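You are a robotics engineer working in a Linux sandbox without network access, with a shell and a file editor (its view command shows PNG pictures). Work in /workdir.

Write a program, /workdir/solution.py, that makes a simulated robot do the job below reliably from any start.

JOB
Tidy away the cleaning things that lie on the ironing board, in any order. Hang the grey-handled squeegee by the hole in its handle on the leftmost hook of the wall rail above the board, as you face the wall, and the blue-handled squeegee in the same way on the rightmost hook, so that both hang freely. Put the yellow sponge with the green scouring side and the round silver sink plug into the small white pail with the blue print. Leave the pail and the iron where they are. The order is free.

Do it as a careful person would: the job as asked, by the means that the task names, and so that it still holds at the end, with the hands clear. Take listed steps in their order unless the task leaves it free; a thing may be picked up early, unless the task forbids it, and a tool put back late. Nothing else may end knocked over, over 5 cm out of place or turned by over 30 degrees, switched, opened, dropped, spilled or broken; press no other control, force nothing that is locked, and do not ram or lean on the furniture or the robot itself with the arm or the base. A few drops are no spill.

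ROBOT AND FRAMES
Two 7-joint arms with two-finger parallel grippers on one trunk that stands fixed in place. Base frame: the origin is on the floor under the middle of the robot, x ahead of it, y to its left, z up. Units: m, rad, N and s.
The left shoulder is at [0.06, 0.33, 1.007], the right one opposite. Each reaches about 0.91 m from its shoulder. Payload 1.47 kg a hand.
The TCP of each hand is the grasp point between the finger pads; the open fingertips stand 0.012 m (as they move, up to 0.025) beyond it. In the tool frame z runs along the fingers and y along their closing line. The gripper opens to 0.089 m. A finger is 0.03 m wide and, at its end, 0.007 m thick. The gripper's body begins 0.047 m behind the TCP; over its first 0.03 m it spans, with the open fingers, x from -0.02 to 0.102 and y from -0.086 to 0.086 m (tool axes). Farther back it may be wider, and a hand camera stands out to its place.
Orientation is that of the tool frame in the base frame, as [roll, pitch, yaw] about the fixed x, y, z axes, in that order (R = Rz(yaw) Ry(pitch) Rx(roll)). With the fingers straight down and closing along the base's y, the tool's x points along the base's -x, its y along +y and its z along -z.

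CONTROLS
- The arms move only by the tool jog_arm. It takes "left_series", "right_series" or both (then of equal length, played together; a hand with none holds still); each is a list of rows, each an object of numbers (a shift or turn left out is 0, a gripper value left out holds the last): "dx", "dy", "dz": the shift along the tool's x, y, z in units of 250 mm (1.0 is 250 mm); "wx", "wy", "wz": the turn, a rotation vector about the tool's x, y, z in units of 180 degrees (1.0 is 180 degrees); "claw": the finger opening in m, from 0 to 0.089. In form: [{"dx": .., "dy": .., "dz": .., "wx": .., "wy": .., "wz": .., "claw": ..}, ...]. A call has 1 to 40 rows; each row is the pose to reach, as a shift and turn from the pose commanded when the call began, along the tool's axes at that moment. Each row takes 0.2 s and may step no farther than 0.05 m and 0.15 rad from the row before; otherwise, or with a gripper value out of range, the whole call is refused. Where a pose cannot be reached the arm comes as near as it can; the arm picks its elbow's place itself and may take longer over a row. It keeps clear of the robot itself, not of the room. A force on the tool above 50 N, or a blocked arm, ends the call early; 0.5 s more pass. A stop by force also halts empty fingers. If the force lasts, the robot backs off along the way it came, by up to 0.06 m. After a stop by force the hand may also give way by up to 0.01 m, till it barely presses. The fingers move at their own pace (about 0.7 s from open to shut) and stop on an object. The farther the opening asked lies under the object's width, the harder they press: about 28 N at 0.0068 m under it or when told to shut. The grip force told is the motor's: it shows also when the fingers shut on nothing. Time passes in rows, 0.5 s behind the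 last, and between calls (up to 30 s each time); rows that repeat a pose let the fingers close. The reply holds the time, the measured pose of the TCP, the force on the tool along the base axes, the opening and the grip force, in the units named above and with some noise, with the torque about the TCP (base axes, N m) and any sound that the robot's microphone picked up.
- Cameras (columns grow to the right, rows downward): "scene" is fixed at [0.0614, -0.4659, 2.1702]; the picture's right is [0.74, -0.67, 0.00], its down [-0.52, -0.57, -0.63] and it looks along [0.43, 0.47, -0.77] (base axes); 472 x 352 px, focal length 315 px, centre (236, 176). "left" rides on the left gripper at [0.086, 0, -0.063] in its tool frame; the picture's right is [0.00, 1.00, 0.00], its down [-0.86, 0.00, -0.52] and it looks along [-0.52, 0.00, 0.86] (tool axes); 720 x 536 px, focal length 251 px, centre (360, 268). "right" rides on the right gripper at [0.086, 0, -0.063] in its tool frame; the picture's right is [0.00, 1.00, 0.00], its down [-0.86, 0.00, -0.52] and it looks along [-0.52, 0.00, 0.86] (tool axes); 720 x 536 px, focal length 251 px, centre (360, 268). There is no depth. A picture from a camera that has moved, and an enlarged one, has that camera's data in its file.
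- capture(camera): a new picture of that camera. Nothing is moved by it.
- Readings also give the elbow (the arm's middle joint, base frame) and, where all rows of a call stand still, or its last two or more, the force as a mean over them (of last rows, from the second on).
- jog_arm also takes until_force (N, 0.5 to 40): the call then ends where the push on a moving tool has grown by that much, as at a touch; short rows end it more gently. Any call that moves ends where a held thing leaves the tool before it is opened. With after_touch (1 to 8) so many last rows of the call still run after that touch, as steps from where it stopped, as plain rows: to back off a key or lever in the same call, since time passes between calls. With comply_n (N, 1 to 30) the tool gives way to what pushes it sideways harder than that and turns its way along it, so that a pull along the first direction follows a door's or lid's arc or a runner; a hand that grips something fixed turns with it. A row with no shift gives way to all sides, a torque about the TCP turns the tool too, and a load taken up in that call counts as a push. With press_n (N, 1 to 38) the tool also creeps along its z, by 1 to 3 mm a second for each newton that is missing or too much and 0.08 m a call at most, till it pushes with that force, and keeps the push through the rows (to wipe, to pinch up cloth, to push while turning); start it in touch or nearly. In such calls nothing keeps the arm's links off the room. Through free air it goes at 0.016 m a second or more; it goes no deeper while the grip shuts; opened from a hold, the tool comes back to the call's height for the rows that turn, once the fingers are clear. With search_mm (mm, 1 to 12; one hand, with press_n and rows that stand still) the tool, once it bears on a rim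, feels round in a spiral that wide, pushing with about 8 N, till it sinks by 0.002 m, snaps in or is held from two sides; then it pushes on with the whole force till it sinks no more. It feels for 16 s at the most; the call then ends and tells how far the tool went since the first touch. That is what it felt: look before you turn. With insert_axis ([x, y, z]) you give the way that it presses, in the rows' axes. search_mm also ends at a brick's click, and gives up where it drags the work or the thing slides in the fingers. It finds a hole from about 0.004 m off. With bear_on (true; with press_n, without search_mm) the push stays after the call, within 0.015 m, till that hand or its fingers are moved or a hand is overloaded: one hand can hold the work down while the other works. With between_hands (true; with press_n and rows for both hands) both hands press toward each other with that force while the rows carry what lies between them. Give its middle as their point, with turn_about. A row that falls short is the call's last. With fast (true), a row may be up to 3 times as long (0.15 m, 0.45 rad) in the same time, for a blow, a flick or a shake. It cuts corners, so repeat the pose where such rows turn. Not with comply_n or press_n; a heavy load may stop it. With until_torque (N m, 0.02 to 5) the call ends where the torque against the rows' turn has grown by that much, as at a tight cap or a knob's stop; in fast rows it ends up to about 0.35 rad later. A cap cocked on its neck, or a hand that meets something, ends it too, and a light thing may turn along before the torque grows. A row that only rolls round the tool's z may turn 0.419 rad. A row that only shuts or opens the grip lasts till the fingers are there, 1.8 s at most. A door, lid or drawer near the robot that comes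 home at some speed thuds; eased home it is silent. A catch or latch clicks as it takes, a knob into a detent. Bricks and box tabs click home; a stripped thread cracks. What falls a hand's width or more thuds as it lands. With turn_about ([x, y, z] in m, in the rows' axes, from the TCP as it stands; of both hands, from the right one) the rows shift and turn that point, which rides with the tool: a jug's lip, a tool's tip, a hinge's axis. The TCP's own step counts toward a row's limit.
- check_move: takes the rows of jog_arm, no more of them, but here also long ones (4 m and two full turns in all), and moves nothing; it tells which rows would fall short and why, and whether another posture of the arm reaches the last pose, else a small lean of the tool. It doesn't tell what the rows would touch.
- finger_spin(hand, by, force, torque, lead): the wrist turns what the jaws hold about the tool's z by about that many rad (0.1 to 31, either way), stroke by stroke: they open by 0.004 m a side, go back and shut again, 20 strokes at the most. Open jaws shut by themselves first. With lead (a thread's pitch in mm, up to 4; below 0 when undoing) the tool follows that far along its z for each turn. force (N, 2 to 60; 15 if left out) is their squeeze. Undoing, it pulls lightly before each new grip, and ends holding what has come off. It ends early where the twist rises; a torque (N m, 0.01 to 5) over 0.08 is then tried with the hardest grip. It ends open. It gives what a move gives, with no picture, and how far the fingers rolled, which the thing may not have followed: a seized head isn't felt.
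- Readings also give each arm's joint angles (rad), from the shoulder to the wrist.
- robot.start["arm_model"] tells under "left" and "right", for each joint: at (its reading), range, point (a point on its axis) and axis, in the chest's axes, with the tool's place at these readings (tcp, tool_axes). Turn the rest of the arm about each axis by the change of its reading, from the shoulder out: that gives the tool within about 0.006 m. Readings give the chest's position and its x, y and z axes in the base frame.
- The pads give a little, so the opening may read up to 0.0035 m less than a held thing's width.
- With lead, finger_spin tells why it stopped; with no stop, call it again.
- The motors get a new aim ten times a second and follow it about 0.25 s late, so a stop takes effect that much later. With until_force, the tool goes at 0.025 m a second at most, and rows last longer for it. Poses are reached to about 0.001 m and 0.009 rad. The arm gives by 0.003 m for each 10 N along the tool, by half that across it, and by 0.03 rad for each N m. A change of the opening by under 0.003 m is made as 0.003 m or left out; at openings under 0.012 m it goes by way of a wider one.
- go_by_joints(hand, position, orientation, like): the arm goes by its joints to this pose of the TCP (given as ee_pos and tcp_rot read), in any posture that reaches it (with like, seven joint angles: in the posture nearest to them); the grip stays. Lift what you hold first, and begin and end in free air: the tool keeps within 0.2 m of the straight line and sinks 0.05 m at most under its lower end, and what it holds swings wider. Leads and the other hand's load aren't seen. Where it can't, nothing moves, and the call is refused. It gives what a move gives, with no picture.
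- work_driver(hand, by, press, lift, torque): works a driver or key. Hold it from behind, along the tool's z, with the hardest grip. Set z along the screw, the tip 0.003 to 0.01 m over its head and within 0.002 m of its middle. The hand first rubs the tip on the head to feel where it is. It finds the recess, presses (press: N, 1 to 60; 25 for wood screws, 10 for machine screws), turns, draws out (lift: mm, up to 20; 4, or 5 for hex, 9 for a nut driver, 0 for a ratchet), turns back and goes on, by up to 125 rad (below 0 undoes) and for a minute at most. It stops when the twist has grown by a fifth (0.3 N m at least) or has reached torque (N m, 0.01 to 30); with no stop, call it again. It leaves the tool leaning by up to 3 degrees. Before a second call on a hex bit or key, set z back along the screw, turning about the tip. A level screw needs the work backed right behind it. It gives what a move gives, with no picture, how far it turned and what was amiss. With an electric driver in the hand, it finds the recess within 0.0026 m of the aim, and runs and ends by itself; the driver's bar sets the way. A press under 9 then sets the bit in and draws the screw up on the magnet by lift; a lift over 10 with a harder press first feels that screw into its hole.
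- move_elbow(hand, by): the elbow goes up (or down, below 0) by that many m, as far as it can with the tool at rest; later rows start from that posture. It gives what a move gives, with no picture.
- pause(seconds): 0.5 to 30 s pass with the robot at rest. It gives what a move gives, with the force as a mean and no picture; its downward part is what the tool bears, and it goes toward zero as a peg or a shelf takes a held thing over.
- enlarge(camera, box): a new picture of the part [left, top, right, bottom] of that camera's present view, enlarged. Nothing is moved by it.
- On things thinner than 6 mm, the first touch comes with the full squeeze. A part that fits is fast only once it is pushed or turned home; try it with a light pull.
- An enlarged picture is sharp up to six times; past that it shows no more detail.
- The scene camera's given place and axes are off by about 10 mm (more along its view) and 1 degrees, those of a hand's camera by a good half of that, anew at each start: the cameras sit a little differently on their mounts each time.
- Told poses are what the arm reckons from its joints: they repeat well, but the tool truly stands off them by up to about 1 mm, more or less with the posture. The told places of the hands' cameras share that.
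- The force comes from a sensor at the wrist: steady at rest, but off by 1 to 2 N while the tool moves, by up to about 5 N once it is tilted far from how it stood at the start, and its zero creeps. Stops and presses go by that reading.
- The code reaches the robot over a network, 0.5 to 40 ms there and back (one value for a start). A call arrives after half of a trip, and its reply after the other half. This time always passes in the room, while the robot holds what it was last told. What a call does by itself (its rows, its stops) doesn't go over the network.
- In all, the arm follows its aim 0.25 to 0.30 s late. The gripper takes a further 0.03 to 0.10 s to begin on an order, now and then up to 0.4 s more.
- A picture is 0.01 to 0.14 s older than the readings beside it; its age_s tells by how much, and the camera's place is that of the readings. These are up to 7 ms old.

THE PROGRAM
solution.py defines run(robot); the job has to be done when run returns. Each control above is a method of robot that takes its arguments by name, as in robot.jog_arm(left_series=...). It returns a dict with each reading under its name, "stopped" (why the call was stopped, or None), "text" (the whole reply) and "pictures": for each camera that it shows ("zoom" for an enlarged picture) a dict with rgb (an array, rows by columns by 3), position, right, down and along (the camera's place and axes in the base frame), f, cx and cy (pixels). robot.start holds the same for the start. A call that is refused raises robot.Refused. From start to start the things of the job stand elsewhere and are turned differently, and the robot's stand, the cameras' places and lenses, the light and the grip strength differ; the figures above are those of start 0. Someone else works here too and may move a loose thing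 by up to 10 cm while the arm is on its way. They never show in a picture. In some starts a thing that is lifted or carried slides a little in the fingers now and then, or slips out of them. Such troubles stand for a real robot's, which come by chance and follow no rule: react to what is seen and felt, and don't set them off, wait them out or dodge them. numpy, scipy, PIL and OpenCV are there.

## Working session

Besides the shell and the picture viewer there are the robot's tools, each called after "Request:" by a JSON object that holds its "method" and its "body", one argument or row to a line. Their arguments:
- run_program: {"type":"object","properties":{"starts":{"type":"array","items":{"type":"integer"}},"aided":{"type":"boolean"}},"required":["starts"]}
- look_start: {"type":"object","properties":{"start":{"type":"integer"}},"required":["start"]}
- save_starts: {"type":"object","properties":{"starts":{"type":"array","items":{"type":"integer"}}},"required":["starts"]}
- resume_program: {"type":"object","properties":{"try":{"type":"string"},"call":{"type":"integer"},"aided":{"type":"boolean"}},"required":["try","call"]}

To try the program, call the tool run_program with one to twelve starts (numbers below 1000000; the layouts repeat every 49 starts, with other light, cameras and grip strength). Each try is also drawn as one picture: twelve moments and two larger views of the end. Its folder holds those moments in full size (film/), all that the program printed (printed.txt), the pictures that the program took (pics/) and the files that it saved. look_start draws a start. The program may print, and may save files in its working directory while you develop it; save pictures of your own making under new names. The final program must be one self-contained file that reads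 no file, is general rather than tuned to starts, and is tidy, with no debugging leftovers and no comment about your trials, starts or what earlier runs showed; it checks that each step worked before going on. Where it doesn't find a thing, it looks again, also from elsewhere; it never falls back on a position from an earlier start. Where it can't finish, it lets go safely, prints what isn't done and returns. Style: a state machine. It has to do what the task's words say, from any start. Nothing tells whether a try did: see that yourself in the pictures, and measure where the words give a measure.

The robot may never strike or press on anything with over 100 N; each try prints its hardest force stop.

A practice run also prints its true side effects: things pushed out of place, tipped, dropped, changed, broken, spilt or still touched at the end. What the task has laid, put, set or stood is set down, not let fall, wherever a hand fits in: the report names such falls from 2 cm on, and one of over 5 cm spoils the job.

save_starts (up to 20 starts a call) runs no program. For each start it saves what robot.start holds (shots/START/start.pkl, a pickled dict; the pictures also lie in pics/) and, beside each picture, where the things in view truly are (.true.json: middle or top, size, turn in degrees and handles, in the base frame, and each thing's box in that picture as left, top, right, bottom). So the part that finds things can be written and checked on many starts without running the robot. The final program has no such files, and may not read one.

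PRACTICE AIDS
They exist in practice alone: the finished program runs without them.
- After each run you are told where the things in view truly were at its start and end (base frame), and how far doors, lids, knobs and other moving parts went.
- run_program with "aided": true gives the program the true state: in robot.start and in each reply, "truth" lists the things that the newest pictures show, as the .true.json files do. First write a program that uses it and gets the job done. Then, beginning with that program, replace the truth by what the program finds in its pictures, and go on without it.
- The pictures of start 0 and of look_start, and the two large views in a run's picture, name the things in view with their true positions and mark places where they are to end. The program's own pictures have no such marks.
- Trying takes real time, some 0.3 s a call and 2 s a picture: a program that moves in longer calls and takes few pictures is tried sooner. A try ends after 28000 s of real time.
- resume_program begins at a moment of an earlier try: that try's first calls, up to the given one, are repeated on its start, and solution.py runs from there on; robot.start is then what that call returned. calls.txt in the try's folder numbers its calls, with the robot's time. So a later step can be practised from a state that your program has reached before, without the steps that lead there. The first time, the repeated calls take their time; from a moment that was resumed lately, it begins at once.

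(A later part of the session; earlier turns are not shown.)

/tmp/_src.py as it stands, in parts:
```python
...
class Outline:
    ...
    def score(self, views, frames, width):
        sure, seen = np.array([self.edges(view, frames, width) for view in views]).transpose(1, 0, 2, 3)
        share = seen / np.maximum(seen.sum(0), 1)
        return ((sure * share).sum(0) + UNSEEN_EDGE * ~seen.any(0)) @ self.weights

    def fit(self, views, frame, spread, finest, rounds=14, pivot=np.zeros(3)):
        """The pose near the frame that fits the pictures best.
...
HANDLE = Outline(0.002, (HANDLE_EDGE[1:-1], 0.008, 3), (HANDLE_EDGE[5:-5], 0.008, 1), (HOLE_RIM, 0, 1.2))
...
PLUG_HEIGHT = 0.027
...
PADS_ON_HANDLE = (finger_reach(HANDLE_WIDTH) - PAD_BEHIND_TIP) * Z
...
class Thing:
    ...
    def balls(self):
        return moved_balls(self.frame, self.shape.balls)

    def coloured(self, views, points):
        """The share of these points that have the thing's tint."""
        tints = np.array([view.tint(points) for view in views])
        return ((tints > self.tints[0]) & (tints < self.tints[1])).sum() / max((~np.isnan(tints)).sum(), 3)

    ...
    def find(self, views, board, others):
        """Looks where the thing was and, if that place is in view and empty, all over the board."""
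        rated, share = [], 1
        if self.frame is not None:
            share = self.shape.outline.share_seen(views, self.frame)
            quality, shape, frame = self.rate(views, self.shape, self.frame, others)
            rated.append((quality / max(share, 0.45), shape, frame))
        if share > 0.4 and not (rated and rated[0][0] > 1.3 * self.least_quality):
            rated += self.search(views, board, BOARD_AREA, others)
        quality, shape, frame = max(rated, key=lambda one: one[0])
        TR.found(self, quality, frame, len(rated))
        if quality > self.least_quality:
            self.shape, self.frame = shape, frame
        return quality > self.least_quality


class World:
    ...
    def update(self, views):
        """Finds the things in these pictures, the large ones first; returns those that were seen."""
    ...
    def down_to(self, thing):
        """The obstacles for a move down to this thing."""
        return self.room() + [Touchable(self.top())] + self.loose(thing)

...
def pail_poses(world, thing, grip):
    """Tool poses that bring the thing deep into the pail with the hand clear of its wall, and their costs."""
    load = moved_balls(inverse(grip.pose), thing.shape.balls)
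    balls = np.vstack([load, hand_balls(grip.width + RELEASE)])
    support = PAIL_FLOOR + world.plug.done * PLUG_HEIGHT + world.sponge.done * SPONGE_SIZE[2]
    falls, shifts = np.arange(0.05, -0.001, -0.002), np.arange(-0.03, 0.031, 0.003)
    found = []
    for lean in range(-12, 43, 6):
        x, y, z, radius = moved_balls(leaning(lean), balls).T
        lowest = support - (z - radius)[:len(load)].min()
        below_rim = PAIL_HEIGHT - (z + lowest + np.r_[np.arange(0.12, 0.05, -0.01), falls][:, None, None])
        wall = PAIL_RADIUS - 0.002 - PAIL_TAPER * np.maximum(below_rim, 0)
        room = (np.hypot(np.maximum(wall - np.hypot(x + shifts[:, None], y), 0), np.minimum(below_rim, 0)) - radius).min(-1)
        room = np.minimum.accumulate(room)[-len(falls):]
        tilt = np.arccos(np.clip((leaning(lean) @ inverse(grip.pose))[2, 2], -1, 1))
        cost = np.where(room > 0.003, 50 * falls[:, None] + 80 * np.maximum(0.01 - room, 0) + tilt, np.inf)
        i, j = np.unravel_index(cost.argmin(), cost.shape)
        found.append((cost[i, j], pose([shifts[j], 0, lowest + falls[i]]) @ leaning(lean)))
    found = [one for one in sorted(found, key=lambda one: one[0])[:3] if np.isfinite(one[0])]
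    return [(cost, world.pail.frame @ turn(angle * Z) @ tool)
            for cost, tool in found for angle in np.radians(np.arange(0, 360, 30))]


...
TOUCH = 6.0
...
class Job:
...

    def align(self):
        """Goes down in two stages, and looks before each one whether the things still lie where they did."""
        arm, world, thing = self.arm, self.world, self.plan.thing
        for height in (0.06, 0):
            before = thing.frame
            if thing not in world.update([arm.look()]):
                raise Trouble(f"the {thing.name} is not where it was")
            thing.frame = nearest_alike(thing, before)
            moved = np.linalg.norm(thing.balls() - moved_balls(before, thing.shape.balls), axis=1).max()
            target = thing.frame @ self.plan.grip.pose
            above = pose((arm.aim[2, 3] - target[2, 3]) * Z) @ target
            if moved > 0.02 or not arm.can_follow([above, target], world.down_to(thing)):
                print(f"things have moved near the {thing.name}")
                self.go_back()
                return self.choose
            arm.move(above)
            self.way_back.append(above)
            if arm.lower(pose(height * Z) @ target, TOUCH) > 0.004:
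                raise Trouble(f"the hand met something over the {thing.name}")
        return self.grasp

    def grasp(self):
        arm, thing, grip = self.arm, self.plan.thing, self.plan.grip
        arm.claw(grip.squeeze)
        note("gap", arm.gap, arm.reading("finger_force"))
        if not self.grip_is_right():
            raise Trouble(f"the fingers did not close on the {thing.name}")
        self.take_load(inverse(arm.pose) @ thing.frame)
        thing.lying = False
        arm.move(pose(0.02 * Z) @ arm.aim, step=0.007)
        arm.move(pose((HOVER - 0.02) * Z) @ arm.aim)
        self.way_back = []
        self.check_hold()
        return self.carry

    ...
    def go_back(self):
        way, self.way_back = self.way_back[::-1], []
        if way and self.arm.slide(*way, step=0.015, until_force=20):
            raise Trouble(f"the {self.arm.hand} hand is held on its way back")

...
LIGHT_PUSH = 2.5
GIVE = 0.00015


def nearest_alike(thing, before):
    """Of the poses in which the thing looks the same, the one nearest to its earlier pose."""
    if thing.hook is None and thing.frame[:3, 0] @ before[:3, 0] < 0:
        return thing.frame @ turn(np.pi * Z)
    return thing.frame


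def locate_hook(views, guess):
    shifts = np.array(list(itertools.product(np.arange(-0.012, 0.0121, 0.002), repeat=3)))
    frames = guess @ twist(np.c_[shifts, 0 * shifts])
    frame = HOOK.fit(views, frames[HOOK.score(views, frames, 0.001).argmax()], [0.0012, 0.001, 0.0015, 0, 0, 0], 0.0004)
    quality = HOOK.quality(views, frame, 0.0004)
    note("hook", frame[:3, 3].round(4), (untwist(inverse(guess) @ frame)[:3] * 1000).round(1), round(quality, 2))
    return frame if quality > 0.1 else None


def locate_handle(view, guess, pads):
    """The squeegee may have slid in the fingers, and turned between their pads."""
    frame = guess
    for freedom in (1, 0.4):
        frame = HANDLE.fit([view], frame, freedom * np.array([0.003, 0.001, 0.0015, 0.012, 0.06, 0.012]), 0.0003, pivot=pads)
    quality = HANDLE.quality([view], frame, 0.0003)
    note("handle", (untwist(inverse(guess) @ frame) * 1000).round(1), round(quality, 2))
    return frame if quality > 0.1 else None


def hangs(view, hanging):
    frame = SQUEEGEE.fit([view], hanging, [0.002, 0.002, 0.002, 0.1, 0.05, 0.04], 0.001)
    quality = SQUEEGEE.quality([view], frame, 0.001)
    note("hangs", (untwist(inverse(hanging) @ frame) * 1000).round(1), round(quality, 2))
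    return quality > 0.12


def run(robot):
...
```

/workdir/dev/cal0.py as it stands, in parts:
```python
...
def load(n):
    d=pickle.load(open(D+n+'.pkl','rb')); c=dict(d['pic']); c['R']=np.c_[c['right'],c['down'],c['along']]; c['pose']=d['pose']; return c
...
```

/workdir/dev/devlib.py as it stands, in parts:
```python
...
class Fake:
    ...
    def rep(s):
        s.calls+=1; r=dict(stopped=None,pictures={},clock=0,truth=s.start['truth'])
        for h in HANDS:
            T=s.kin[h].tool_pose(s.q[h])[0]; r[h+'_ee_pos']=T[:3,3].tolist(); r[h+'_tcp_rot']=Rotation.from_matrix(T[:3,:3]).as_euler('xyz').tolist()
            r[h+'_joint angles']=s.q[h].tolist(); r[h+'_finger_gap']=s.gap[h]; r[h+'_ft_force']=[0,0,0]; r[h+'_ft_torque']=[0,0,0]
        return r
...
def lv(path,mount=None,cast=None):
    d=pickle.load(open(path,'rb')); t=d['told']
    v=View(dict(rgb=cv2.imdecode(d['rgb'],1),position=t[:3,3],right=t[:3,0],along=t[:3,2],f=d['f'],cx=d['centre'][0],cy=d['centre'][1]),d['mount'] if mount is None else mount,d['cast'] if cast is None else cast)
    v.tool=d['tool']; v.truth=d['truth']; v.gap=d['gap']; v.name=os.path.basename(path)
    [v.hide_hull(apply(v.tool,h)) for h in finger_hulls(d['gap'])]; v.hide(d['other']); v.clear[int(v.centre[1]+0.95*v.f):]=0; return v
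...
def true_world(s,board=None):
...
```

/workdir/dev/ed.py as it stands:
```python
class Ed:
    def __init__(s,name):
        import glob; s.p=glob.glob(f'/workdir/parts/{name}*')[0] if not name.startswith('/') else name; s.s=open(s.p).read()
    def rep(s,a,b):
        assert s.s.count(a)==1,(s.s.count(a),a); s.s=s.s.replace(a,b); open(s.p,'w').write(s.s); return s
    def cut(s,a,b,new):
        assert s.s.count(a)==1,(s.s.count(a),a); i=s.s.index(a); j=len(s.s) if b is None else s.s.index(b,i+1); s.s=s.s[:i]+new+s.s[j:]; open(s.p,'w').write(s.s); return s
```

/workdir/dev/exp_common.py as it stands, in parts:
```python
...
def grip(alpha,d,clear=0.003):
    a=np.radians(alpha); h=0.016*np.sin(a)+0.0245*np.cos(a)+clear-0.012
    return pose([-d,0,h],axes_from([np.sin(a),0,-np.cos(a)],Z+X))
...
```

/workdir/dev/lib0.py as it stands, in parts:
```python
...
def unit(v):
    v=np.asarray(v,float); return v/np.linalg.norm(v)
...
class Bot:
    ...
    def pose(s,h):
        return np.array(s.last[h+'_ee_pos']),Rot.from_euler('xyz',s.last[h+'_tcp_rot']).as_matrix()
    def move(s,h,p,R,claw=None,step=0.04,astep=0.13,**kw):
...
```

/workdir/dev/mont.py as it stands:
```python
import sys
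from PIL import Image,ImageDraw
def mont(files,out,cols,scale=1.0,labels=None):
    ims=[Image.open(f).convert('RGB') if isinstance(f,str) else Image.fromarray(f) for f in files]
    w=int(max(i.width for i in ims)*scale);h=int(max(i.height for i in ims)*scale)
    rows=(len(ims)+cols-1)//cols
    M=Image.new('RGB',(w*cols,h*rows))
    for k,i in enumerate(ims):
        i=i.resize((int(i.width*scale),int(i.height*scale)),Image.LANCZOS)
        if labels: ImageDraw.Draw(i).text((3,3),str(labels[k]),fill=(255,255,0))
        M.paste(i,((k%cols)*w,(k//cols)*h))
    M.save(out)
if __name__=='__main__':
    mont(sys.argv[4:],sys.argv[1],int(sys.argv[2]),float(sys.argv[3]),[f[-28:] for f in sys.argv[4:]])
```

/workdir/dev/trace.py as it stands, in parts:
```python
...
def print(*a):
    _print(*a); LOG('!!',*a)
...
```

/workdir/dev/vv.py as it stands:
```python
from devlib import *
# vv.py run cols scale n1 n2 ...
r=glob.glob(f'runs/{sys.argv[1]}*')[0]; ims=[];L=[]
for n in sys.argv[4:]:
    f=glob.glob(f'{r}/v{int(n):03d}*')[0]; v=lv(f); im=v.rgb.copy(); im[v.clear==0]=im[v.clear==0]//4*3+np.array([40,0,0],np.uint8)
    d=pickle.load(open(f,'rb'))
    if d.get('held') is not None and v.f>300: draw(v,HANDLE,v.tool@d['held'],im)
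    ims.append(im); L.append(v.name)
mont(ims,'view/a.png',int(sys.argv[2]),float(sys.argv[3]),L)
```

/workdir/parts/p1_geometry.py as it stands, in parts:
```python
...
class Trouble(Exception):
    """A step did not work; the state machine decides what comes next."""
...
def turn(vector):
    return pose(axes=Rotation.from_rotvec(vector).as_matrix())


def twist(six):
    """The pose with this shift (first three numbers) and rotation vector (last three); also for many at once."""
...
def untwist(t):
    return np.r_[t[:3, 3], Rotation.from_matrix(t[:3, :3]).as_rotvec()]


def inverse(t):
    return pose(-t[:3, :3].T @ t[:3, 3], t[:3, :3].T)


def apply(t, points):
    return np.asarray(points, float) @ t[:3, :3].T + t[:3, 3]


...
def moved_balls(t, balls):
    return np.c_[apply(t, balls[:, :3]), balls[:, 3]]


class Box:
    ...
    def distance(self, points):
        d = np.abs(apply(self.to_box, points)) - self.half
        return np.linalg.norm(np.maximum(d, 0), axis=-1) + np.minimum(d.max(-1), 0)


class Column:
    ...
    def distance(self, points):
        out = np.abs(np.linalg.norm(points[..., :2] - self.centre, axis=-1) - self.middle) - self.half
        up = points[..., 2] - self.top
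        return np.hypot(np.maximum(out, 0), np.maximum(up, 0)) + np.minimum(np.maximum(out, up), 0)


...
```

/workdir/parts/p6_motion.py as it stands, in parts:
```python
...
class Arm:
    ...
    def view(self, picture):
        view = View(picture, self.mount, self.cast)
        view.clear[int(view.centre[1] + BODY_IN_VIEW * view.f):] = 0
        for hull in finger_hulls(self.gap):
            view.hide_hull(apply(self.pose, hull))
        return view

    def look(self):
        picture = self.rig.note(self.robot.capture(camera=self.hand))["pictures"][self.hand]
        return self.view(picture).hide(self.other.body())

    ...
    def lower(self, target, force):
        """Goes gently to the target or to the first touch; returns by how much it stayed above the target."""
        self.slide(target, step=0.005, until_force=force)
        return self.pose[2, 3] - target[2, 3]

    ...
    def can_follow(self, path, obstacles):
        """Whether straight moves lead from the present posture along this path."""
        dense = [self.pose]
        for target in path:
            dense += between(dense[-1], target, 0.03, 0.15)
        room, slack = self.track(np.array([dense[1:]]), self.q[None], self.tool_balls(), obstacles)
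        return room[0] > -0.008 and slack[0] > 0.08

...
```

View /workdir/runs/030_start18/film.png

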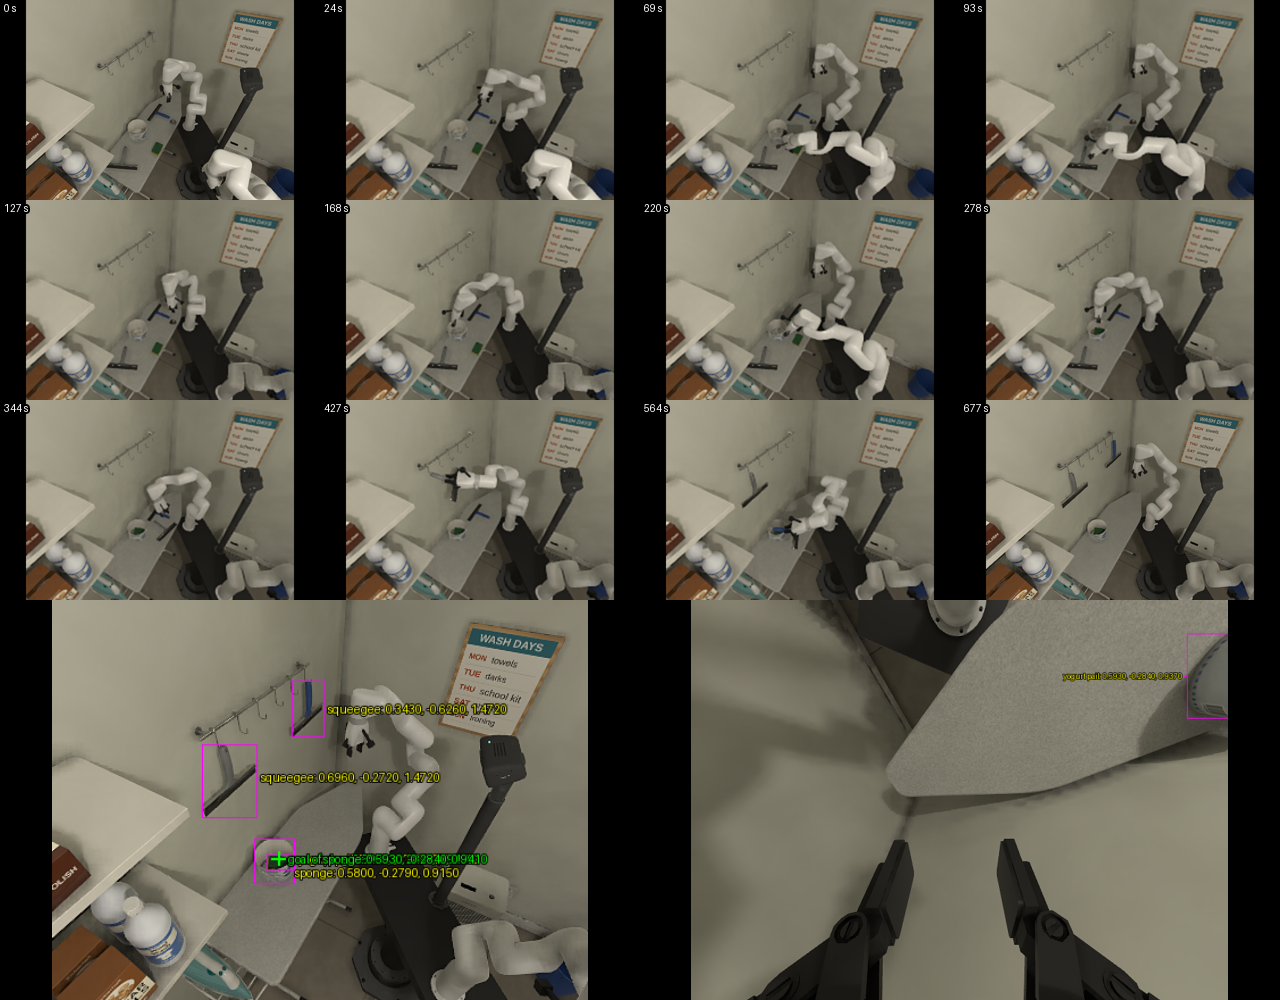

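```bash
cd /workdir && grep -v "jog" runs/030_start18/log.txt | awk '/approach.*sponge/{p=1} /approach.*squeegee/{p=0} p' | cut -c1-150 | head -90; grep -v "view\|jog\|found" runs/030_start19/log.txt | awk '/sight_hook/{p=1} /choose/{p=0} p' | tail -48 | cut -c1-130
```

```text
> approach t=170 call 98 sponge right lean 0 cost 0.6 
> align t=177 call 102
    view 21
    found pail q0.41 [ 0.5925 -0.2845] -44 
    found blue squeegee q0.22 [ 0.2762 -0.3827] 135 searched
    found grey squeegee q0.11 [ 0.7192 -0.1763] -108 
    found sponge q0.37 [ 0.4698 -0.0934] 49 
    view 22
    found pail q0.00 [ 0.5926 -0.2845] -44 
    found blue squeegee q0.24 [ 0.2747 -0.3843] 135 
    found grey squeegee q0.00 [ 0.7204 -0.1762] -110 
    found sponge q0.37 [ 0.4703 -0.0931] 49 
> grasp t=186 call 108
  # gap 0.05 0.0
    view 23
!! grasp: the sponge is not in the hand
> recover t=192 call 113
    view 24
!! the sponge has slipped from the hand
> set_up t=195 call 116
> survey t=195 call 116
    view 25
    view 26
    view 27
    view 28
    found pail q0.34 [ 0.5921 -0.2853] -44 
    found blue squeegee q0.28 [ 0.2738 -0.3864] 135 
    found grey squeegee q0.26 [ 0.7197 -0.1764] -110 
    found sponge q0.37 [ 0.4414 -0.1764] 48 searched
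> check_pail t=220 call 131
> choose t=220 call 131
> approach t=220 call 131 sponge right lean 25 cost 1.5 
   JOINT off 0.36 dt 1.5 [ 0.565 -0.949 -0.569  1.737 -0.586  2.136 -1.892] [ 0.921  -1.0635 -0.6267  1.8841 -0.7013  1.9817 -1.2974] [ 0.717 -0.939 -
> align t=241 call 141
    view 29
    found pail q0.39 [ 0.5922 -0.2842] -44 
    found blue squeegee q0.12 [ 0.2756 -0.3831] 135 
    found grey squeegee q0.17 [ 0.7217 -0.1757] -112 
    found sponge q0.37 [ 0.4422 -0.1756] 49 
    view 30
    found pail q0.00 [ 0.5796 -0.2785] -44 
    found blue squeegee q0.00 [ 0.2738 -0.3864] 135 
    found grey squeegee q-0.00 [ 0.7205 -0.1773] -110 
    found sponge q0.41 [ 0.4419 -0.1758] 49 
> grasp t=250 call 147
  # gap 0.0512 3.3
    view 31
> carry t=255 call 152
> go_to_pail t=255 call 152
> put_in_pail t=261 call 156
    view 32
    found pail q0.35 [ 0.5925 -0.2849] -44 
    view 33
   stopped: stopped in row 30 (right hand): the force on the tool changed by as much as was asked; the commanded pose now lies on the row's line, as f
  # left 0.002693565943816756 [-0.1  0.  -0.4]
> check_pail t=278 call 163
    view 34
    found pail q0.39 [ 0.5938 -0.285 ] -44 
  # sponge share 0.6225
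> choose t=282 call 166
  # hangs [-0.2  0.4  0.3 13.  33.1  0.2] 0.27
> sight_hook t=504 call 322
  # handle [  1.9  -0.7   4.7  -0.  -36.8  -3.5] 0.39
  # Style(entry=20, spin=0, last=66, cost=0.88) [-2.115 -0.049  2.307  1.347 -1.025  0.237  1.033]
  # hook [ 0.8413 -0.2477  1.5532] [ 4.9 -0.1 -0.6] 0.31
> thread t=518 call 335
  # handle [  3.2  -0.    1.6  -3.7 -24.   -1.3] 0.37
  # handle [ 1.  -0.3 -0.7 -4.2  9.4 -0.3] 0.38
  # handle [ 0.6 -0.2 -0.7  0.3 11.5 -0.5] 0.34
  # guide [0.2 0.  0. ] [0. 0. 0.] [-20.8   0.   25.6] [-21.1   0.   25. ]
  # handle [ -1.4   0.5   1.3  -0.9 -18.9   2.8] 0.35
  # guide [ 0.2  0.  -0.1] [0. 0. 0.] [-20.2   0.5  21.1] [-20.2   0.   21.5]
  # handle [ -1.1  -0.1   0.7  -0.1 -15.   -0.6] 0.35
  # guide [-1.7 -0.4  0.6] [0. 0. 0.] [-20.1   0.1  18.7] [-19.2   0.   18. ]
  # handle [ 1.1  0.2 -0.5 -3.   1.7 -1.2] 0.37
  # guide [ 0.3 -0.2 -0. ] [0. 0. 0.] [-18.4  -0.2  14.4] [-18.1   0.   14.5]
  # handle [ 1.1 -0.1 -0.2 -0.5  4.9 -1.1] 0.37
  # guide [ 1.3  0.  -0.3] [0. 0. 0.] [-16.7   0.1  11. ] [-17.2   0.   11.8]
  # handle [ -1.2  -0.1   1.   -4.  -11.6   3.7] 0.35
> swing t=546 call 365
  # guide [ 0.1 -0.2  0.6] [0. 0. 0.] [-16.   -0.4   9.1] [-16.3   0.    9.5]
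  # handle [ 1.2 -0.1 -0.7 -0.2 13.1 -1.8] 0.35
  # guide [0.  0.  0.1] [0. 0. 0.] [-16.    0.7   9.8] [-16.3   0.    9.5]
  # guide [ 0.2 -0.1  0. ] [0. 0. 0.] [-15.1   0.4   7. ] [-15.1   0.    7.2]
  # handle [ -1.1   0.2   1.9  -0.3 -25.   -1.6] 0.35
  # guide [0.1 0.2 0. ] [0. 0. 0.] [-15.   -0.3   7.7] [-15.1   0.    7.2]
  # guide [-1.6 -0.6 -0.2] [0. 0. 0.] [-14.2  -0.8   5.3] [-14.3   0.    5.9]
  # handle [ -0.4   0.    3.   -2.6 -32.5  -1.2] 0.34
  # guide [-0.7 -0.   0.6] [0. 0. 0.] [-15.    0.6   6.5] [-14.3   0.    5.9]
  # guide [-3.2  0.5  0.1] [0. 0. 0.] [-14.2   0.1   4.1] [-13.4   0.    4.9]
  # handle [  0.9  -0.2   1.7   1.9 -20.1   0.2] 0.35
  # guide [-2.1 -0.7  0.1] [0. 0. 0.] [-14.1  -0.9   5.7] [-13.4   0.    4.9]
  # guide [-2.1  0.7 -0.5] [0. 0. 0.] [-12.6  -0.3   3.3] [-12.4   0.    4. ]
  # handle [ -1.6  -0.3   3.   -3.7 -40.6  -1.2] 0.34
  # guide [-5.9  0.1 -0.5] [0. 0. 0.] [-11.8  -0.2   0.5] [-11.4   0.    2.8]
  # guide [-5.3  0.3 -1.5] [-0.6  0.  -0.7] [-12.   -0.2   0.8] [-11.4   0.    2.8]
  # guide [-3.1  0.3 -0.4] [-1.1  0.1 -1.3] [-12.7  -0.6   1.3] [-11.4   0.    2.8]
  # handle [ 1.1  0.2  1.1 -0.4 -3.  -0.8] 0.35
  # guide [1.2 0.  0.3] [-1.1  0.1 -1.3] [-11.2   0.3   0.1] [-10.    0.    1.6]
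  # handle [ 0.9  0.1 -0.4 -3.4 16.   0.9] 0.32
  # guide [ 1.9  0.1 -0.1] [-1.1  0.1 -1.3] [-8.   0.2 -1.4] [-8.2  0.   0.6]
  # handle [ -1.   -0.3   1.4   6.5 -27.6  -4.8] 0.33
> test_hook t=589 call 409
  # feel -0.0
  # feel 2.6
> let_go t=594 call 414
> check_hook t=597 call 416
  # hangs [-1.7  0.9  0.3 -7.4 19.1 19.8] 0.23
```

```bash
cd /workdir && cat dev/t_h3.py; cat > /tmp/t.py <<'E'
import sys; sys.path.insert(0,'dev')
from devlib import *
w=true_world(18); 
for th in (w.plug,w.sponge):
  for g in th.shape.grips[::2] if th is w.sponge else th.shape.grips[::12]:
    P=pail_poses(w,th,g); out=[]
    for c,t in P[::12]:
        f=inverse(w.pail.frame)@t@inverse(g.pose); out.append('c%.2f x%.0f z%.0f tilt%.0f'%(c,f[0,3]*1e3,f[2,3]*1e3,np.degrees(np.arccos(min(f[2,2],1)))))
    print(th.name,'%.0f'%np.degrees(np.arctan2(g.pose[2,0],abs(g.pose[2,2]))),out)
  th.done=True
E
python3 /tmp/t.py; ls runs/030_start19 | grep "sight\|thread" | tr '\n' ' '
```

```text
from devlib import *
# in-air zooms: refit with the pivot model from the recorded guess, with and without a disturbed guess
rng=np.random.default_rng(1); out=[]
for r in sys.argv[1:]:
    for f in sorted(glob.glob(f'runs/{r}/v*_thread_*.pkl'))[:12]:
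        v=lv(f); d=pickle.load(open(f,'rb')); g=v.tool@d['held']; piv=apply(inverse(d['held']),0.017*Z)
        sp=np.array([0.003,0.001,0.0015,0.01,0.06,0.012]); fit=lambda g:HANDLE.fit([v],HANDLE.fit([v],g,sp,0.0003,14,piv),sp*[.5,.3,.5,.5,.4,.4],0.0003,14,piv)
        a=fit(g); errs=[]
        for k in range(3):
            g2=a@pose(piv)@twist(rng.normal(size=6)*[0.004,0.0005,0.001,0.005,0.08,0.005])@pose(-piv)
            errs.append(np.linalg.norm((inverse(a)@fit(g2))[:3,3])*1e3)
        print(r,v.name[:4],(untwist(inverse(g)@a)*1e3).round(1),'q %.2f'%HANDLE.quality([v],a,0.0003),np.round(errs,1),(apply(inverse(a),apply(v.tool,0.017*Z))*1e3).round(1))
sink plug 18 ['c0.22 x29 z4 tilt0', 'c0.49 x1 z12 tilt6', 'c0.83 x-27 z11 tilt12']
sink plug 30 ['c0.21 x21 z9 tilt12', 'c0.41 x-5 z11 tilt18', 'c0.76 x31 z8 tilt6']
sponge 0 ['c0.32 x9 z37 tilt6', 'c0.33 x16 z39 tilt12', 'c0.44 x19 z43 tilt18']
sponge 12 ['c0.22 x5 z35 tilt6', 'c0.29 x-5 z39 tilt12', 'c0.31 x11 z36 tilt0']
sponge -12 ['c0.29 x5 z39 tilt12', 'c0.34 x14 z43 tilt18', 'c0.42 x18 z46 tilt24']
sponge 25 ['c0.25 x9 z36 tilt7', 'c0.27 x6 z39 tilt13', 'c0.33 x-10 z43 tilt19']
sponge 25 ['c0.33 x-9 z43 tilt19', 'c0.37 x11 z39 tilt13', 'c0.44 x-19 z47 tilt25']
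sponge 40 ['c0.38 x-3 z45 tilt22', 'c0.49 x-17 z49 tilt28', 'c0.55 x11 z41 tilt16']
sponge 55 ['c0.48 x6 z47 tilt25', 'c0.54 x-11 z51 tilt31', 'c0.65 x-22 z54 tilt37']
v035_sight_hook_left.pkl v036_sight_hook_left.pkl v037_sight_hook_left.pkl v038_sight_hook_left.pkl v039_thread_left.pkl v040_thread_left.pkl v041_thread_left.pkl v042_thread_left.pkl v043_thread_left.pkl v044_thread_left.pkl v045_thread_left.pkl v046_thread_left.pkl v062_sight_hook_right.pkl v063_sight_hook_right.pkl v064_sight_hook_right.pkl v065_sight_hook_right.pkl v066_thread_right.pkl v067_thread_right.pkl v068_thread_right.pkl v069_thread_right.pkl v070_thread_right.pkl v071_thread_right.pkl v072_thread_right.pkl v073_thread_right.pkl 
```

```bash
cd /workdir && cat > dev/t_h4.py <<'E'
from devlib import *
note=lambda *a:None
rng=np.random.default_rng(1)
for n in map(int,sys.argv[2:]):
    f=glob.glob(f'runs/{sys.argv[1]}/v{n:03d}*')[0]; v=lv(f); d=pickle.load(open(f,'rb')); g=v.tool@d['held']; piv=apply(inverse(d['held']),PADS_ON_HANDLE)
    a=locate_handle(v,g,piv); out=[]
    for k in range(4):
        g2=a@pose(piv)@twist(rng.normal(size=6)*[0.003,0.0005,0.001,0.005,0.04,0.005])@pose(-piv)
        b=locate_handle(v,g2,piv); out.append((inverse(v.tool)@b)[:3,3]*1e3)
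    print(v.name[:4],((inverse(v.tool)@a)[:3,3]*1e3).round(1),'others',np.mean(out,0).round(1),np.std(out,0).round(1),'pads',(apply(inverse(a),apply(v.tool,PADS_ON_HANDLE))*1e3).round(1))
E
python3 dev/t_h4.py 030_start19 62 66 67 68 69 70 35 39 40 41 42; python3 dev/vv.py 030_start19 3 0.6 62 66 67 68 69 70
```

```text
  # handle [  1.9  -0.7   4.7  -0.  -36.8  -3.5] 0.39
  # handle [ -1.1  -0.6   2.8   2.3 -32.   -3.1] 0.39
  # handle [ 1.4 -0.5 -0.1 -0.8  2.9 -3. ] 0.39
  # handle [2.1 0.2 0.7 0.  0.4 1.4] 0.39
  # handle [  2.3  -0.3   4.7   2.1 -48.   -4.9] 0.39
v062 [34.5  0.3 96.1] others [34.5  0.3 95.9] [0.  0.  0.1] pads [-86.7   0.    4.2]
  # handle [  3.2  -0.    1.6  -3.7 -24.   -1.3] 0.37
  # handle [  8.2   0.9   0.9  -0.4 -10.2  -0.8] 0.37
  # handle [ -6.    0.3   2.3  -7.3 -30.   -3.4] 0.37
  # handle [ 1.3  1.1 -4.6 -2.3 46.6  3.2] 0.37
  # handle [ 0.3  0.7  0.1 -1.9 -3.8  2.5] 0.37
v066 [37.3  0.3 98.2] others [37.3  0.3 98.4] [0.  0.  0.1] pads [-89.8  -0.1   4.8]
  # handle [ 1.  -0.3 -0.7 -4.2  9.4 -0.3] 0.38
  # handle [ -1.8  -0.2   2.3  -2.7 -28.1   2.2] 0.38
  # handle [-3.1  0.7 -5.2 -0.3 50.7  1.9] 0.38
  # handle [ -0.6   0.1   2.1  -0.4 -17.7   0.8] 0.38
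  # handle [ -0.5  -0.2   5.9  -1.3 -53.1   1.6] 0.38
v067 [37.1  0.7 99.4] others [37.2  0.7 99.3] [0.1 0.  0.3] pads [-90.8   0.2   4.7]
  # handle [ 0.6 -0.2 -0.7  0.3 11.5 -0.5] 0.34
  # handle [ 0.6  0.2  0.  -4.4 -8.1  6.5] 0.35
  # handle [-1.4  0.7 -5.5 -1.5 53.1  6.3] 0.34
  # handle [ -2.5  -0.6   2.2  -1.3 -19.5  -2.8] 0.35
  # handle [ -4.1   0.8   5.1  -2.3 -62.4   9.8] 0.35
v068 [ 36.8   0.9 100.3] others [37.2  0.9 98.9] [0.2 0.  0.9] pads [-91.5   0.3   4.3]
  # handle [ -1.4   0.5   1.3  -0.9 -18.9   2.8] 0.35
  # handle [ 0.7 -0.4 -1.3 -2.  18.1 -4. ] 0.36
  # handle [ 0.1  0.3 -4.4 -2.2 35.9  7. ] 0.36
  # handle [-5.  -0.3 -0.2 -0.2  1.2 -4. ] 0.36
  # handle [-0.1 -0.3 -3.2 -2.5 36.6 -3.1] 0.36
v069 [37.3  0.4 98.5] others [37.3  0.4 98.7] [0.  0.  0.2] pads [-90.    0.1   4.7]
  # handle [ -1.1  -0.1   0.7  -0.1 -15.   -0.6] 0.35
  # handle [  -4.6    1.2   11.1   -1.9 -109.1    4.8] 0.36
  # handle [ 3.7 -0.5 -0.5 -0.3  7.4 -2.9] 0.36
  # handle [ 1.1  0.3 -1.  -0.6  8.3  4.1] 0.35
  # handle [ 0.1  0.6  0.8 -3.3 -1.9  1.1] 0.35
v070 [37.5  0.5 97.1] others [37.5  0.5 97.2] [0.  0.  0.1] pads [-88.8   0.1   5.3]
  # handle [-2.3  0.7  2.   6.5  5.3  1.1] 0.39
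  # handle [-1.8  0.7  1.4  5.  -5.3  6.7] 0.39
  # handle [-2.8 -0.3 -0.   7.8 19.9 -7.2] 0.39
  # handle [  3.4   0.    5.5   5.6 -31.7   2.1] 0.39
  # handle [  1.7  -0.2   6.5   4.5 -70.9   0.8] 0.39
v035 [29.6 -0.3 93.6] others [29.7 -0.3 93.3] [0.  0.  0.1] pads [-82.6  -0.5   3.9]
  # handle [  7.1  -0.4   5.   -4.5 -69.8   0.4] 0.45
  # handle [ 1.9 -0.  -0.1 -3.  -1.7 -0.9] 0.46
  # handle [  5.2  -1.    2.7  -0.4 -28.8  -6.8] 0.46
  # handle [  0.6   0.4   2.2  -7.6 -12.2   6.3] 0.45
  # handle [ 2.5 -0.6 -0.2 -2.6 12.3 -6. ] 0.46
v039 [37.   0.1 98.2] others [36.8  0.1 98.9] [0.2 0.  1. ] pads [-89.5  -0.1   5.1]
  # handle [ -0.2   0.3  -0.1  -6.1 -16.7  -0.2] 0.37
  # handle [ -2.6   1.3   3.7   1.2 -47.2  -1. ] 0.37
  # handle [-2.   0.3 -5.6 -7.5 42.4 -1.7] 0.37
  # handle [ 2.   0.1 -2.5 -7.7 33.   1.3] 0.38
  # handle [-1.4  0.8 -0.4 -1.5  1.3  5.3] 0.38
v040 [36.8 -0.1 98. ] others [36.8 -0.1 98.2] [0.  0.  0.1] pads [-89.2  -0.5   6.7]
  # handle [ 1.1  0.1 -0.6 -3.5  7.   1.2] 0.4
  # handle [ 1.2 -0.2 -0.7 -1.5 11.4 -3.9] 0.4
  # handle [ 0.6 -0.1 -4.  -0.3 48.6 -2.7] 0.4
  # handle [ 3.2  1.3 -1.8 -3.1 17.3  9.9] 0.39
  # handle [-1.3  0.3 -1.2 -4.1 24.7  5.6] 0.4
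v041 [36.8 -0.3 99.2] others [36.8 -0.3 99.3] [0.  0.  0.1] pads [-90.3  -0.5   6.7]
  # handle [ 0.4 -0.1  1.1  1.1  4.1 -1.4] 0.4
  # handle [ -0.3   0.4   6.5   3.3 -67.6   2.8] 0.4
  # handle [ 3.1 -0.3  0.2 -0.9 -0.4 -0.2] 0.4
  # handle [-1.3  0.4 -3.6  1.  39.6  0. ] 0.4
  # handle [-2.   0.5 -5.4 -0.2 71.3  5.1] 0.4
v042 [38.  -0.2 99.1] others [38.1 -0.2 98.5] [0.1 0.  0.7] pads [-90.8  -0.6   5.2]
```

View /workdir/view/a.png

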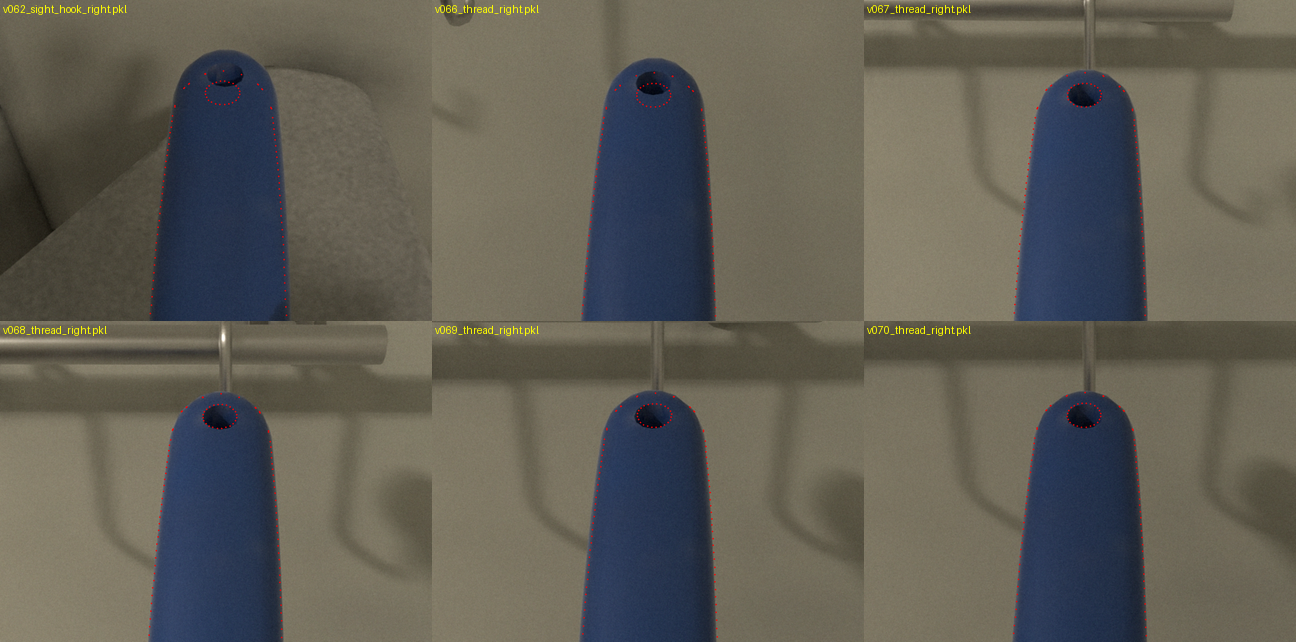

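```bash
cd /workdir && cat > /tmp/e.py <<'E'
import sys; sys.path.insert(0,'dev')
from ed import Ed
Ed('p8').rep("world.plug.done * PLUG_HEIGHT + world","world.plug.done * PLUG_HEIGHT / 2 + world")
e=Ed('p9')
e.cut("def locate_handle","def hangs",'''def locate_handle(view, guess, pads):
    """The squeegee may have slid in the fingers, and turned between their pads."""
    def fitted(frame):
        for freedom in (1, 0.4):
            frame = HANDLE.fit([view], frame, freedom * HANDLE_PLAY, 0.0003, pivot=pads)
        return HANDLE.quality([view], frame, 0.0003), frame

    slides = [[x, 0, 0, 0, angle, 0] for x in np.arange(-0.024, 0.025, 0.0015) for angle in np.arange(-0.4, 0.41, 0.02)]
    frames = guess @ pose(pads) @ twist(slides) @ pose(-pads)
    quality, frame = max(map(fitted, (guess, frames[HANDLE.score([view], frames, 0.001).argmax()])), key=lambda one: one[0])
    note("handle", (untwist(inverse(guess) @ frame) * 1000).round(1), round(quality, 2))
    if np.linalg.norm(np.cross(frame[:3, 3] - guess[:3, 3], unit(guess[:3, 3] - view.eye))) < 0.0006:
        frame = guess @ twist(0.4 * untwist(inverse(guess) @ frame))  # It has not moved: average its uncertain distance.
    return frame if quality > 0.15 else None


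''')
e.rep("GIVE = 0.00015\n","GIVE = 0.00015\nHANDLE_PLAY = np.array([0.003, 0.001, 0.0015, 0.012, 0.06, 0.012])\n")
e.cut("    def align(self):","    def grasp(self):",'''    def align(self):
        """Goes down in two stages, and looks before each one whether the things still lie where they did."""
        arm, world, thing = self.arm, self.world, self.plan.thing
        for height in (0.06, 0):
            before = thing.frame
            if thing not in world.update([arm.look()]):
                raise Trouble(f"the {thing.name} is not where it was")
            target = thing.frame @ self.plan.grip.pose
            above = pose((arm.aim[2, 3] - target[2, 3]) * Z) @ target
            if thing.moved_from(before) > 0.02 or not arm.can_follow([above, target], world.down_to(thing)):
                return self.withdraw
            arm.move(above)
            self.way_back.append(above)
            if arm.lower(pose(height * Z) @ target, TOUCH) > 0.004:
                raise Trouble(f"the hand met something over the {thing.name}")
        before = thing.frame
        return self.withdraw if thing in world.update([arm.look()]) and thing.moved_from(before) > 0.012 else self.grasp

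    def withdraw(self):
        print(f"something has moved at the {self.plan.thing.name}")
        self.go_back()
        return self.choose

''')
e.cut("def nearest_alike","def locate_hook","")
e=Ed('p7')
e.rep('''    def coloured(self''','''    def moved_from(self, frame):
        return np.linalg.norm(self.balls() - moved_balls(frame, self.shape.balls), axis=1).max()

    def coloured(self''')
e.rep('''        if quality > self.least_quality:
            self.shape, self.frame = shape, frame
        return quality > self.least_quality
''','''        if quality < self.least_quality:
            return False
        mirrored_alike = self.hook is None and self.frame is not None and frame[:3, 0] @ self.frame[:3, 0] < 0
        self.shape, self.frame = shape, frame @ turn(np.pi * mirrored_alike * Z)
        return True
''')
E
python3 /tmp/e.py; cat > dev/t_h5.py <<'E'
import devlib
from devlib import *
devlib.note=lambda *a:None
rng=np.random.default_rng(1)
for r in sys.argv[1:]:
  for f in sorted(glob.glob(f'runs/{r}/v*_thread_*.pkl')+glob.glob(f'runs/{r}/v*_swing_*.pkl'))[::4]:
    v=lv(f); d=pickle.load(open(f,'rb')); g=v.tool@d['held']; piv=apply(inverse(d['held']),PADS_ON_HANDLE); t0=time.time()
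    a=locate_handle(v,g,piv); out=[]; dt=time.time()-t0
    for k in range(4):
        g2=a@pose(piv)@twist(rng.normal(size=6)*[0.011,0.0005,0.002,0.01,0.15,0.008])@pose(-piv)
        b=locate_handle(v,g2,piv); out.append(np.linalg.norm((inverse(a)@b)[:3,3])*1e3 if b is not None else -1)
    print(r,v.name[:10],'q %.2f'%HANDLE.quality([v],a,0.0003),np.round(out,1),'%.1fs'%dt)
E
python3 dev/t_h5.py 030_start19 030_start18 030_start6; grep -h -A3 "> put_in_pail" runs/030*/log.txt | grep "found pail"; grep -h "# handle" runs/030*/log.txt | awk '{print $NF}' | sort -n | head -5
```

```text
030_start19 v039_threa q 0.45 [2.4 0.  0.2 0.8] 0.3s
030_start19 v043_threa q 0.41 [1.2 0.9 1.4 1.2] 0.2s
030_start19 v047_swing q 0.42 [0.2 0.3 0.1 2.5] 0.2s
030_start19 v051_swing q 0.33 [1.  1.1 0.5 0.9] 0.2s
030_start19 v066_threa q 0.37 [1.4 2.2 0.4 1.5] 0.2s
030_start19 v070_threa q 0.35 [0.7 2.1 3.9 0.3] 0.2s
030_start19 v074_swing q 0.33 [0.9 1.6 2.6 0.6] 0.2s
030_start19 v078_swing q 0.34 [0.1 0.7 0.5 0.5] 0.2s
030_start18 v045_threa q 0.42 [0.8 0.9 0.6 0.7] 0.2s
030_start18 v049_threa q 0.35 [1.  1.2 1.2 0.4] 0.2s
030_start18 v053_swing q 0.41 [0.  0.2 0.  0.3] 0.2s
030_start18 v057_swing q 0.43 [0.1 0.3 0.2 0.1] 0.2s
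030_start18 v061_swing q 0.38 [0.6 0.8 0.6 0.8] 0.2s
030_start18 v076_threa q 0.43 [0.6 1.  2.9 0.6] 0.2s
030_start18 v080_threa q 0.40 [3.3 0.2 1.  0.4] 0.2s
030_start18 v084_swing q 0.43 [1.3 0.6 1.4 0.1] 0.2s
030_start18 v088_swing q 0.41 [0.9 0.9 0.9 0.9] 0.2s
030_start6 v033_threa q 0.41 [0.9 0.1 0.1 0.5] 0.2s
030_start6 v037_threa q 0.38 [0.2 0.6 0.5 0.5] 0.2s
030_start6 v041_swing q 0.39 [0.3 0.1 2.2 0. ] 0.2s
030_start6 v045_swing q 0.37 [0.  0.5 0.  0.5] 0.2s
030_start6 v049_swing q 0.33 [0.3 1.8 1.3 1.4] 0.2s
030_start6 v064_threa q 0.38 [1.  0.2 0.1 0.5] 0.2s
030_start6 v068_threa q 0.40 [0.4 0.5 0.6 0.5] 0.2s
030_start6 v072_swing q 0.41 [0.  0.  0.1 0. ] 0.2s
030_start6 v076_swing q 0.38 [1.1 0.  0.  0.1] 0.2s
    found pail q0.40 [ 0.5919 -0.2849] -44 
    found pail q0.35 [ 0.5925 -0.2849] -44 
    found pail q0.36 [ 0.68   -0.0298] 1 
    found pail q0.39 [ 0.6804 -0.0287] 1 
    found pail q0.34 [ 0.4935 -0.0492] 1 
    found pail q0.32 [ 0.492 -0.05 ] 1 
    found pail q0.40 [0.4435 0.1628] 0 
    found pail q0.41 [0.443  0.1629] 0 
0.3
0.31
0.31
0.31
0.32
```

```bash
cd /workdir && cat > dev/t_h6.py <<'E'
from devlib import *
def vA(v,f,p):
    for fr in (1,.4): f=HANDLE.fit([v],f,fr*HANDLE_PLAY,0.0003,pivot=p)
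    return f
def depth(v,f,w):
    fs=np.array([pose(d*unit(f[:3,3]-v.eye))@f for d in np.arange(-0.006,0.0061,0.0002)]); return fs[HANDLE.score([v],fs,w).argmax()]
def vB(v,f,p):
    for fr in (1,.4,.15): f=depth(v,HANDLE.fit([v],f,fr*HANDLE_PLAY,0.0003,pivot=p),0.0003)
    return f
def vC(v,f,p):
    for fr in (1,1): f=HANDLE.fit([v],f,fr*HANDLE_PLAY,0.0003,30,pivot=p)
    return f
def vD(v,f,p):
    for fr in (1,.4,.15): f=depth(v,HANDLE.fit([v],f,fr*HANDLE_PLAY,0.0002,pivot=p),0.0002)
    return f
for fn in (vA,vB,vC,vD):
    rng=np.random.default_rng(1); inner=[]; across=[]; means=[]; t0=time.time()
    for r in ('030_start19','030_start18','030_start6','030_start30'):
        fs=sorted(glob.glob(f'runs/{r}/v*_thread_*.pkl'))
        for grp in (fs[0:4],fs[8:12]):
            M=[]
            d=pickle.load(open(grp[2],'rb')); held=d['held']; piv=apply(inverse(held),PADS_ON_HANDLE)
            for f in grp:
                v=lv(f); g=v.tool@held
                M.append([(inverse(v.tool)@fn(v,g@pose(piv)@twist(rng.normal(size=6)*[0.002,0.0003,0.0005,0.005,0.02,0.003])@pose(-piv),piv))[2,3]*1e3 for k in range(4)])
            M=np.array(M); inner.append(M.std(1).mean()); across.append(M.std()); means.append(M.mean())
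    print(fn.__name__,'inner',np.round(inner,1),'all',np.round(across,1),np.round(means,1),'%.0fs'%(time.time()-t0))
E
python3 dev/t_h6.py
```

```text
vA inner [0.5 0.5 0.4 0.3 0.1 0.1 0.6 0.4] all [0.8 0.6 0.8 0.8 0.7 0.4 0.9 0.7] [98.7 98.7 93.  79.9 77.8 77.8 96.  92.2] 12s
vB inner [0.5 0.5 0.4 0.3 0.1 0.1 0.6 0.3] all [0.8 0.6 0.8 0.8 0.7 0.4 0.9 0.7] [98.7 98.7 93.  79.9 77.8 77.8 96.  92.2] 17s
vC inner [0.3 0.4 0.8 0.3 0.2 0.9 0.4 0.3] all [1.1 1.2 0.9 0.6 1.1 1.4 0.8 1.1] [102.1 105.1  97.3  82.2  81.4  79.2 100.9  97.4] 23s
vD inner [0.1 0.1 0.3 0.2 0.  0.  0.  0. ] all [0.5 0.6 0.5 0.3 0.1 0.3 0.4 0.6] [97.5 97.6 91.4 78.5 77.1 77.2 93.2 91.5] 18s
```

```bash
cd /workdir && cat > dev/t_h6.py <<'E'
from devlib import *
def mk(frs,w):
    def fn(v,f,p):
        for fr in frs: f=HANDLE.fit([v],f,fr*HANDLE_PLAY,w,pivot=p)
        return f
    fn.__name__=str((frs,w)); return fn
for fn in (mk((1,.4),.0003),mk((1,.4,.15),.0003),mk((1,.4),.0002),mk((1,.4,.15),.0002),mk((1,.3,.2,.1),.0002),mk((1,.4,.15),.00014)):
    rng=np.random.default_rng(1); inner=[]; across=[]; means=[]; t0=time.time(); D=[]; Q=[]
    for r in ('030_start19','030_start18','030_start6','030_start30'):
        fs=sorted(glob.glob(f'runs/{r}/v*_thread_*.pkl'))
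        for grp in (fs[0:4],fs[8:12]):
            M=[]
            d=pickle.load(open(grp[2],'rb')); held=d['held']; piv=apply(inverse(held),PADS_ON_HANDLE)
            for f in grp:
                v=lv(f); g=v.tool@held
                R=[fn(v,g@pose(piv)@twist(rng.normal(size=6)*[0.002,0.0003,0.0005,0.005,0.02,0.003])@pose(-piv),piv) for k in range(4)]
                M.append([(inverse(v.tool)@a)[2,3]*1e3 for a in R]); D+=[untwist(inverse(g)@a)*1e3 for a in R]; Q.append(HANDLE.quality([v],R[0],0.0003))
            M=np.array(M); inner.append(M.std(1).mean()); across.append(M.std()); means.append(M.mean())
    print(fn.__name__,'inner',np.round(inner,1),'all',np.round(across,1),np.mean(D,0).round(1),'q %.3f'%np.mean(Q))
E
python3 dev/t_h6.py
```

```text
((1, 0.4), 0.0003) inner [0.5 0.5 0.4 0.3 0.1 0.1 0.6 0.4] all [0.8 0.6 0.8 0.8 0.7 0.4 0.9 0.7] [ 0.1 -0.  -0.   0.1  1.   0.3] q 0.394
((1, 0.4, 0.15), 0.0003) inner [0.5 0.5 0.4 0.3 0.1 0.1 0.6 0.4] all [0.8 0.6 0.8 0.8 0.7 0.4 0.9 0.7] [ 0.1 -0.  -0.   0.   1.   0.3] q 0.394
((1, 0.4), 0.0002) inner [0.1 0.1 0.3 0.2 0.1 0.  0.  0. ] all [0.5 0.6 0.5 0.3 0.1 0.3 0.4 0.6] [-0.9 -0.   0.9  1.4 -3.7  0.3] q 0.386
((1, 0.4, 0.15), 0.0002) inner [0.1 0.1 0.3 0.2 0.1 0.  0.  0. ] all [0.5 0.6 0.5 0.3 0.1 0.3 0.4 0.6] [-0.9 -0.   0.9  1.4 -3.6  0.3] q 0.386
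((1, 0.3, 0.2, 0.1), 0.0002) inner [0.1 0.1 0.1 0.2 0.1 0.  0.  0. ] all [0.6 0.4 0.6 0.4 0.1 0.3 0.4 0.5] [-0.9 -0.   0.9  1.4 -3.8  0.3] q 0.386
((1, 0.4, 0.15), 0.00014) inner [0.  0.1 0.1 0.2 0.1 0.  0.  0. ] all [0.6 0.5 0.4 0.3 0.2 0.2 0.5 0.5] [-1.3 -0.   1.2  2.5 -1.6  0.7] q 0.380
```

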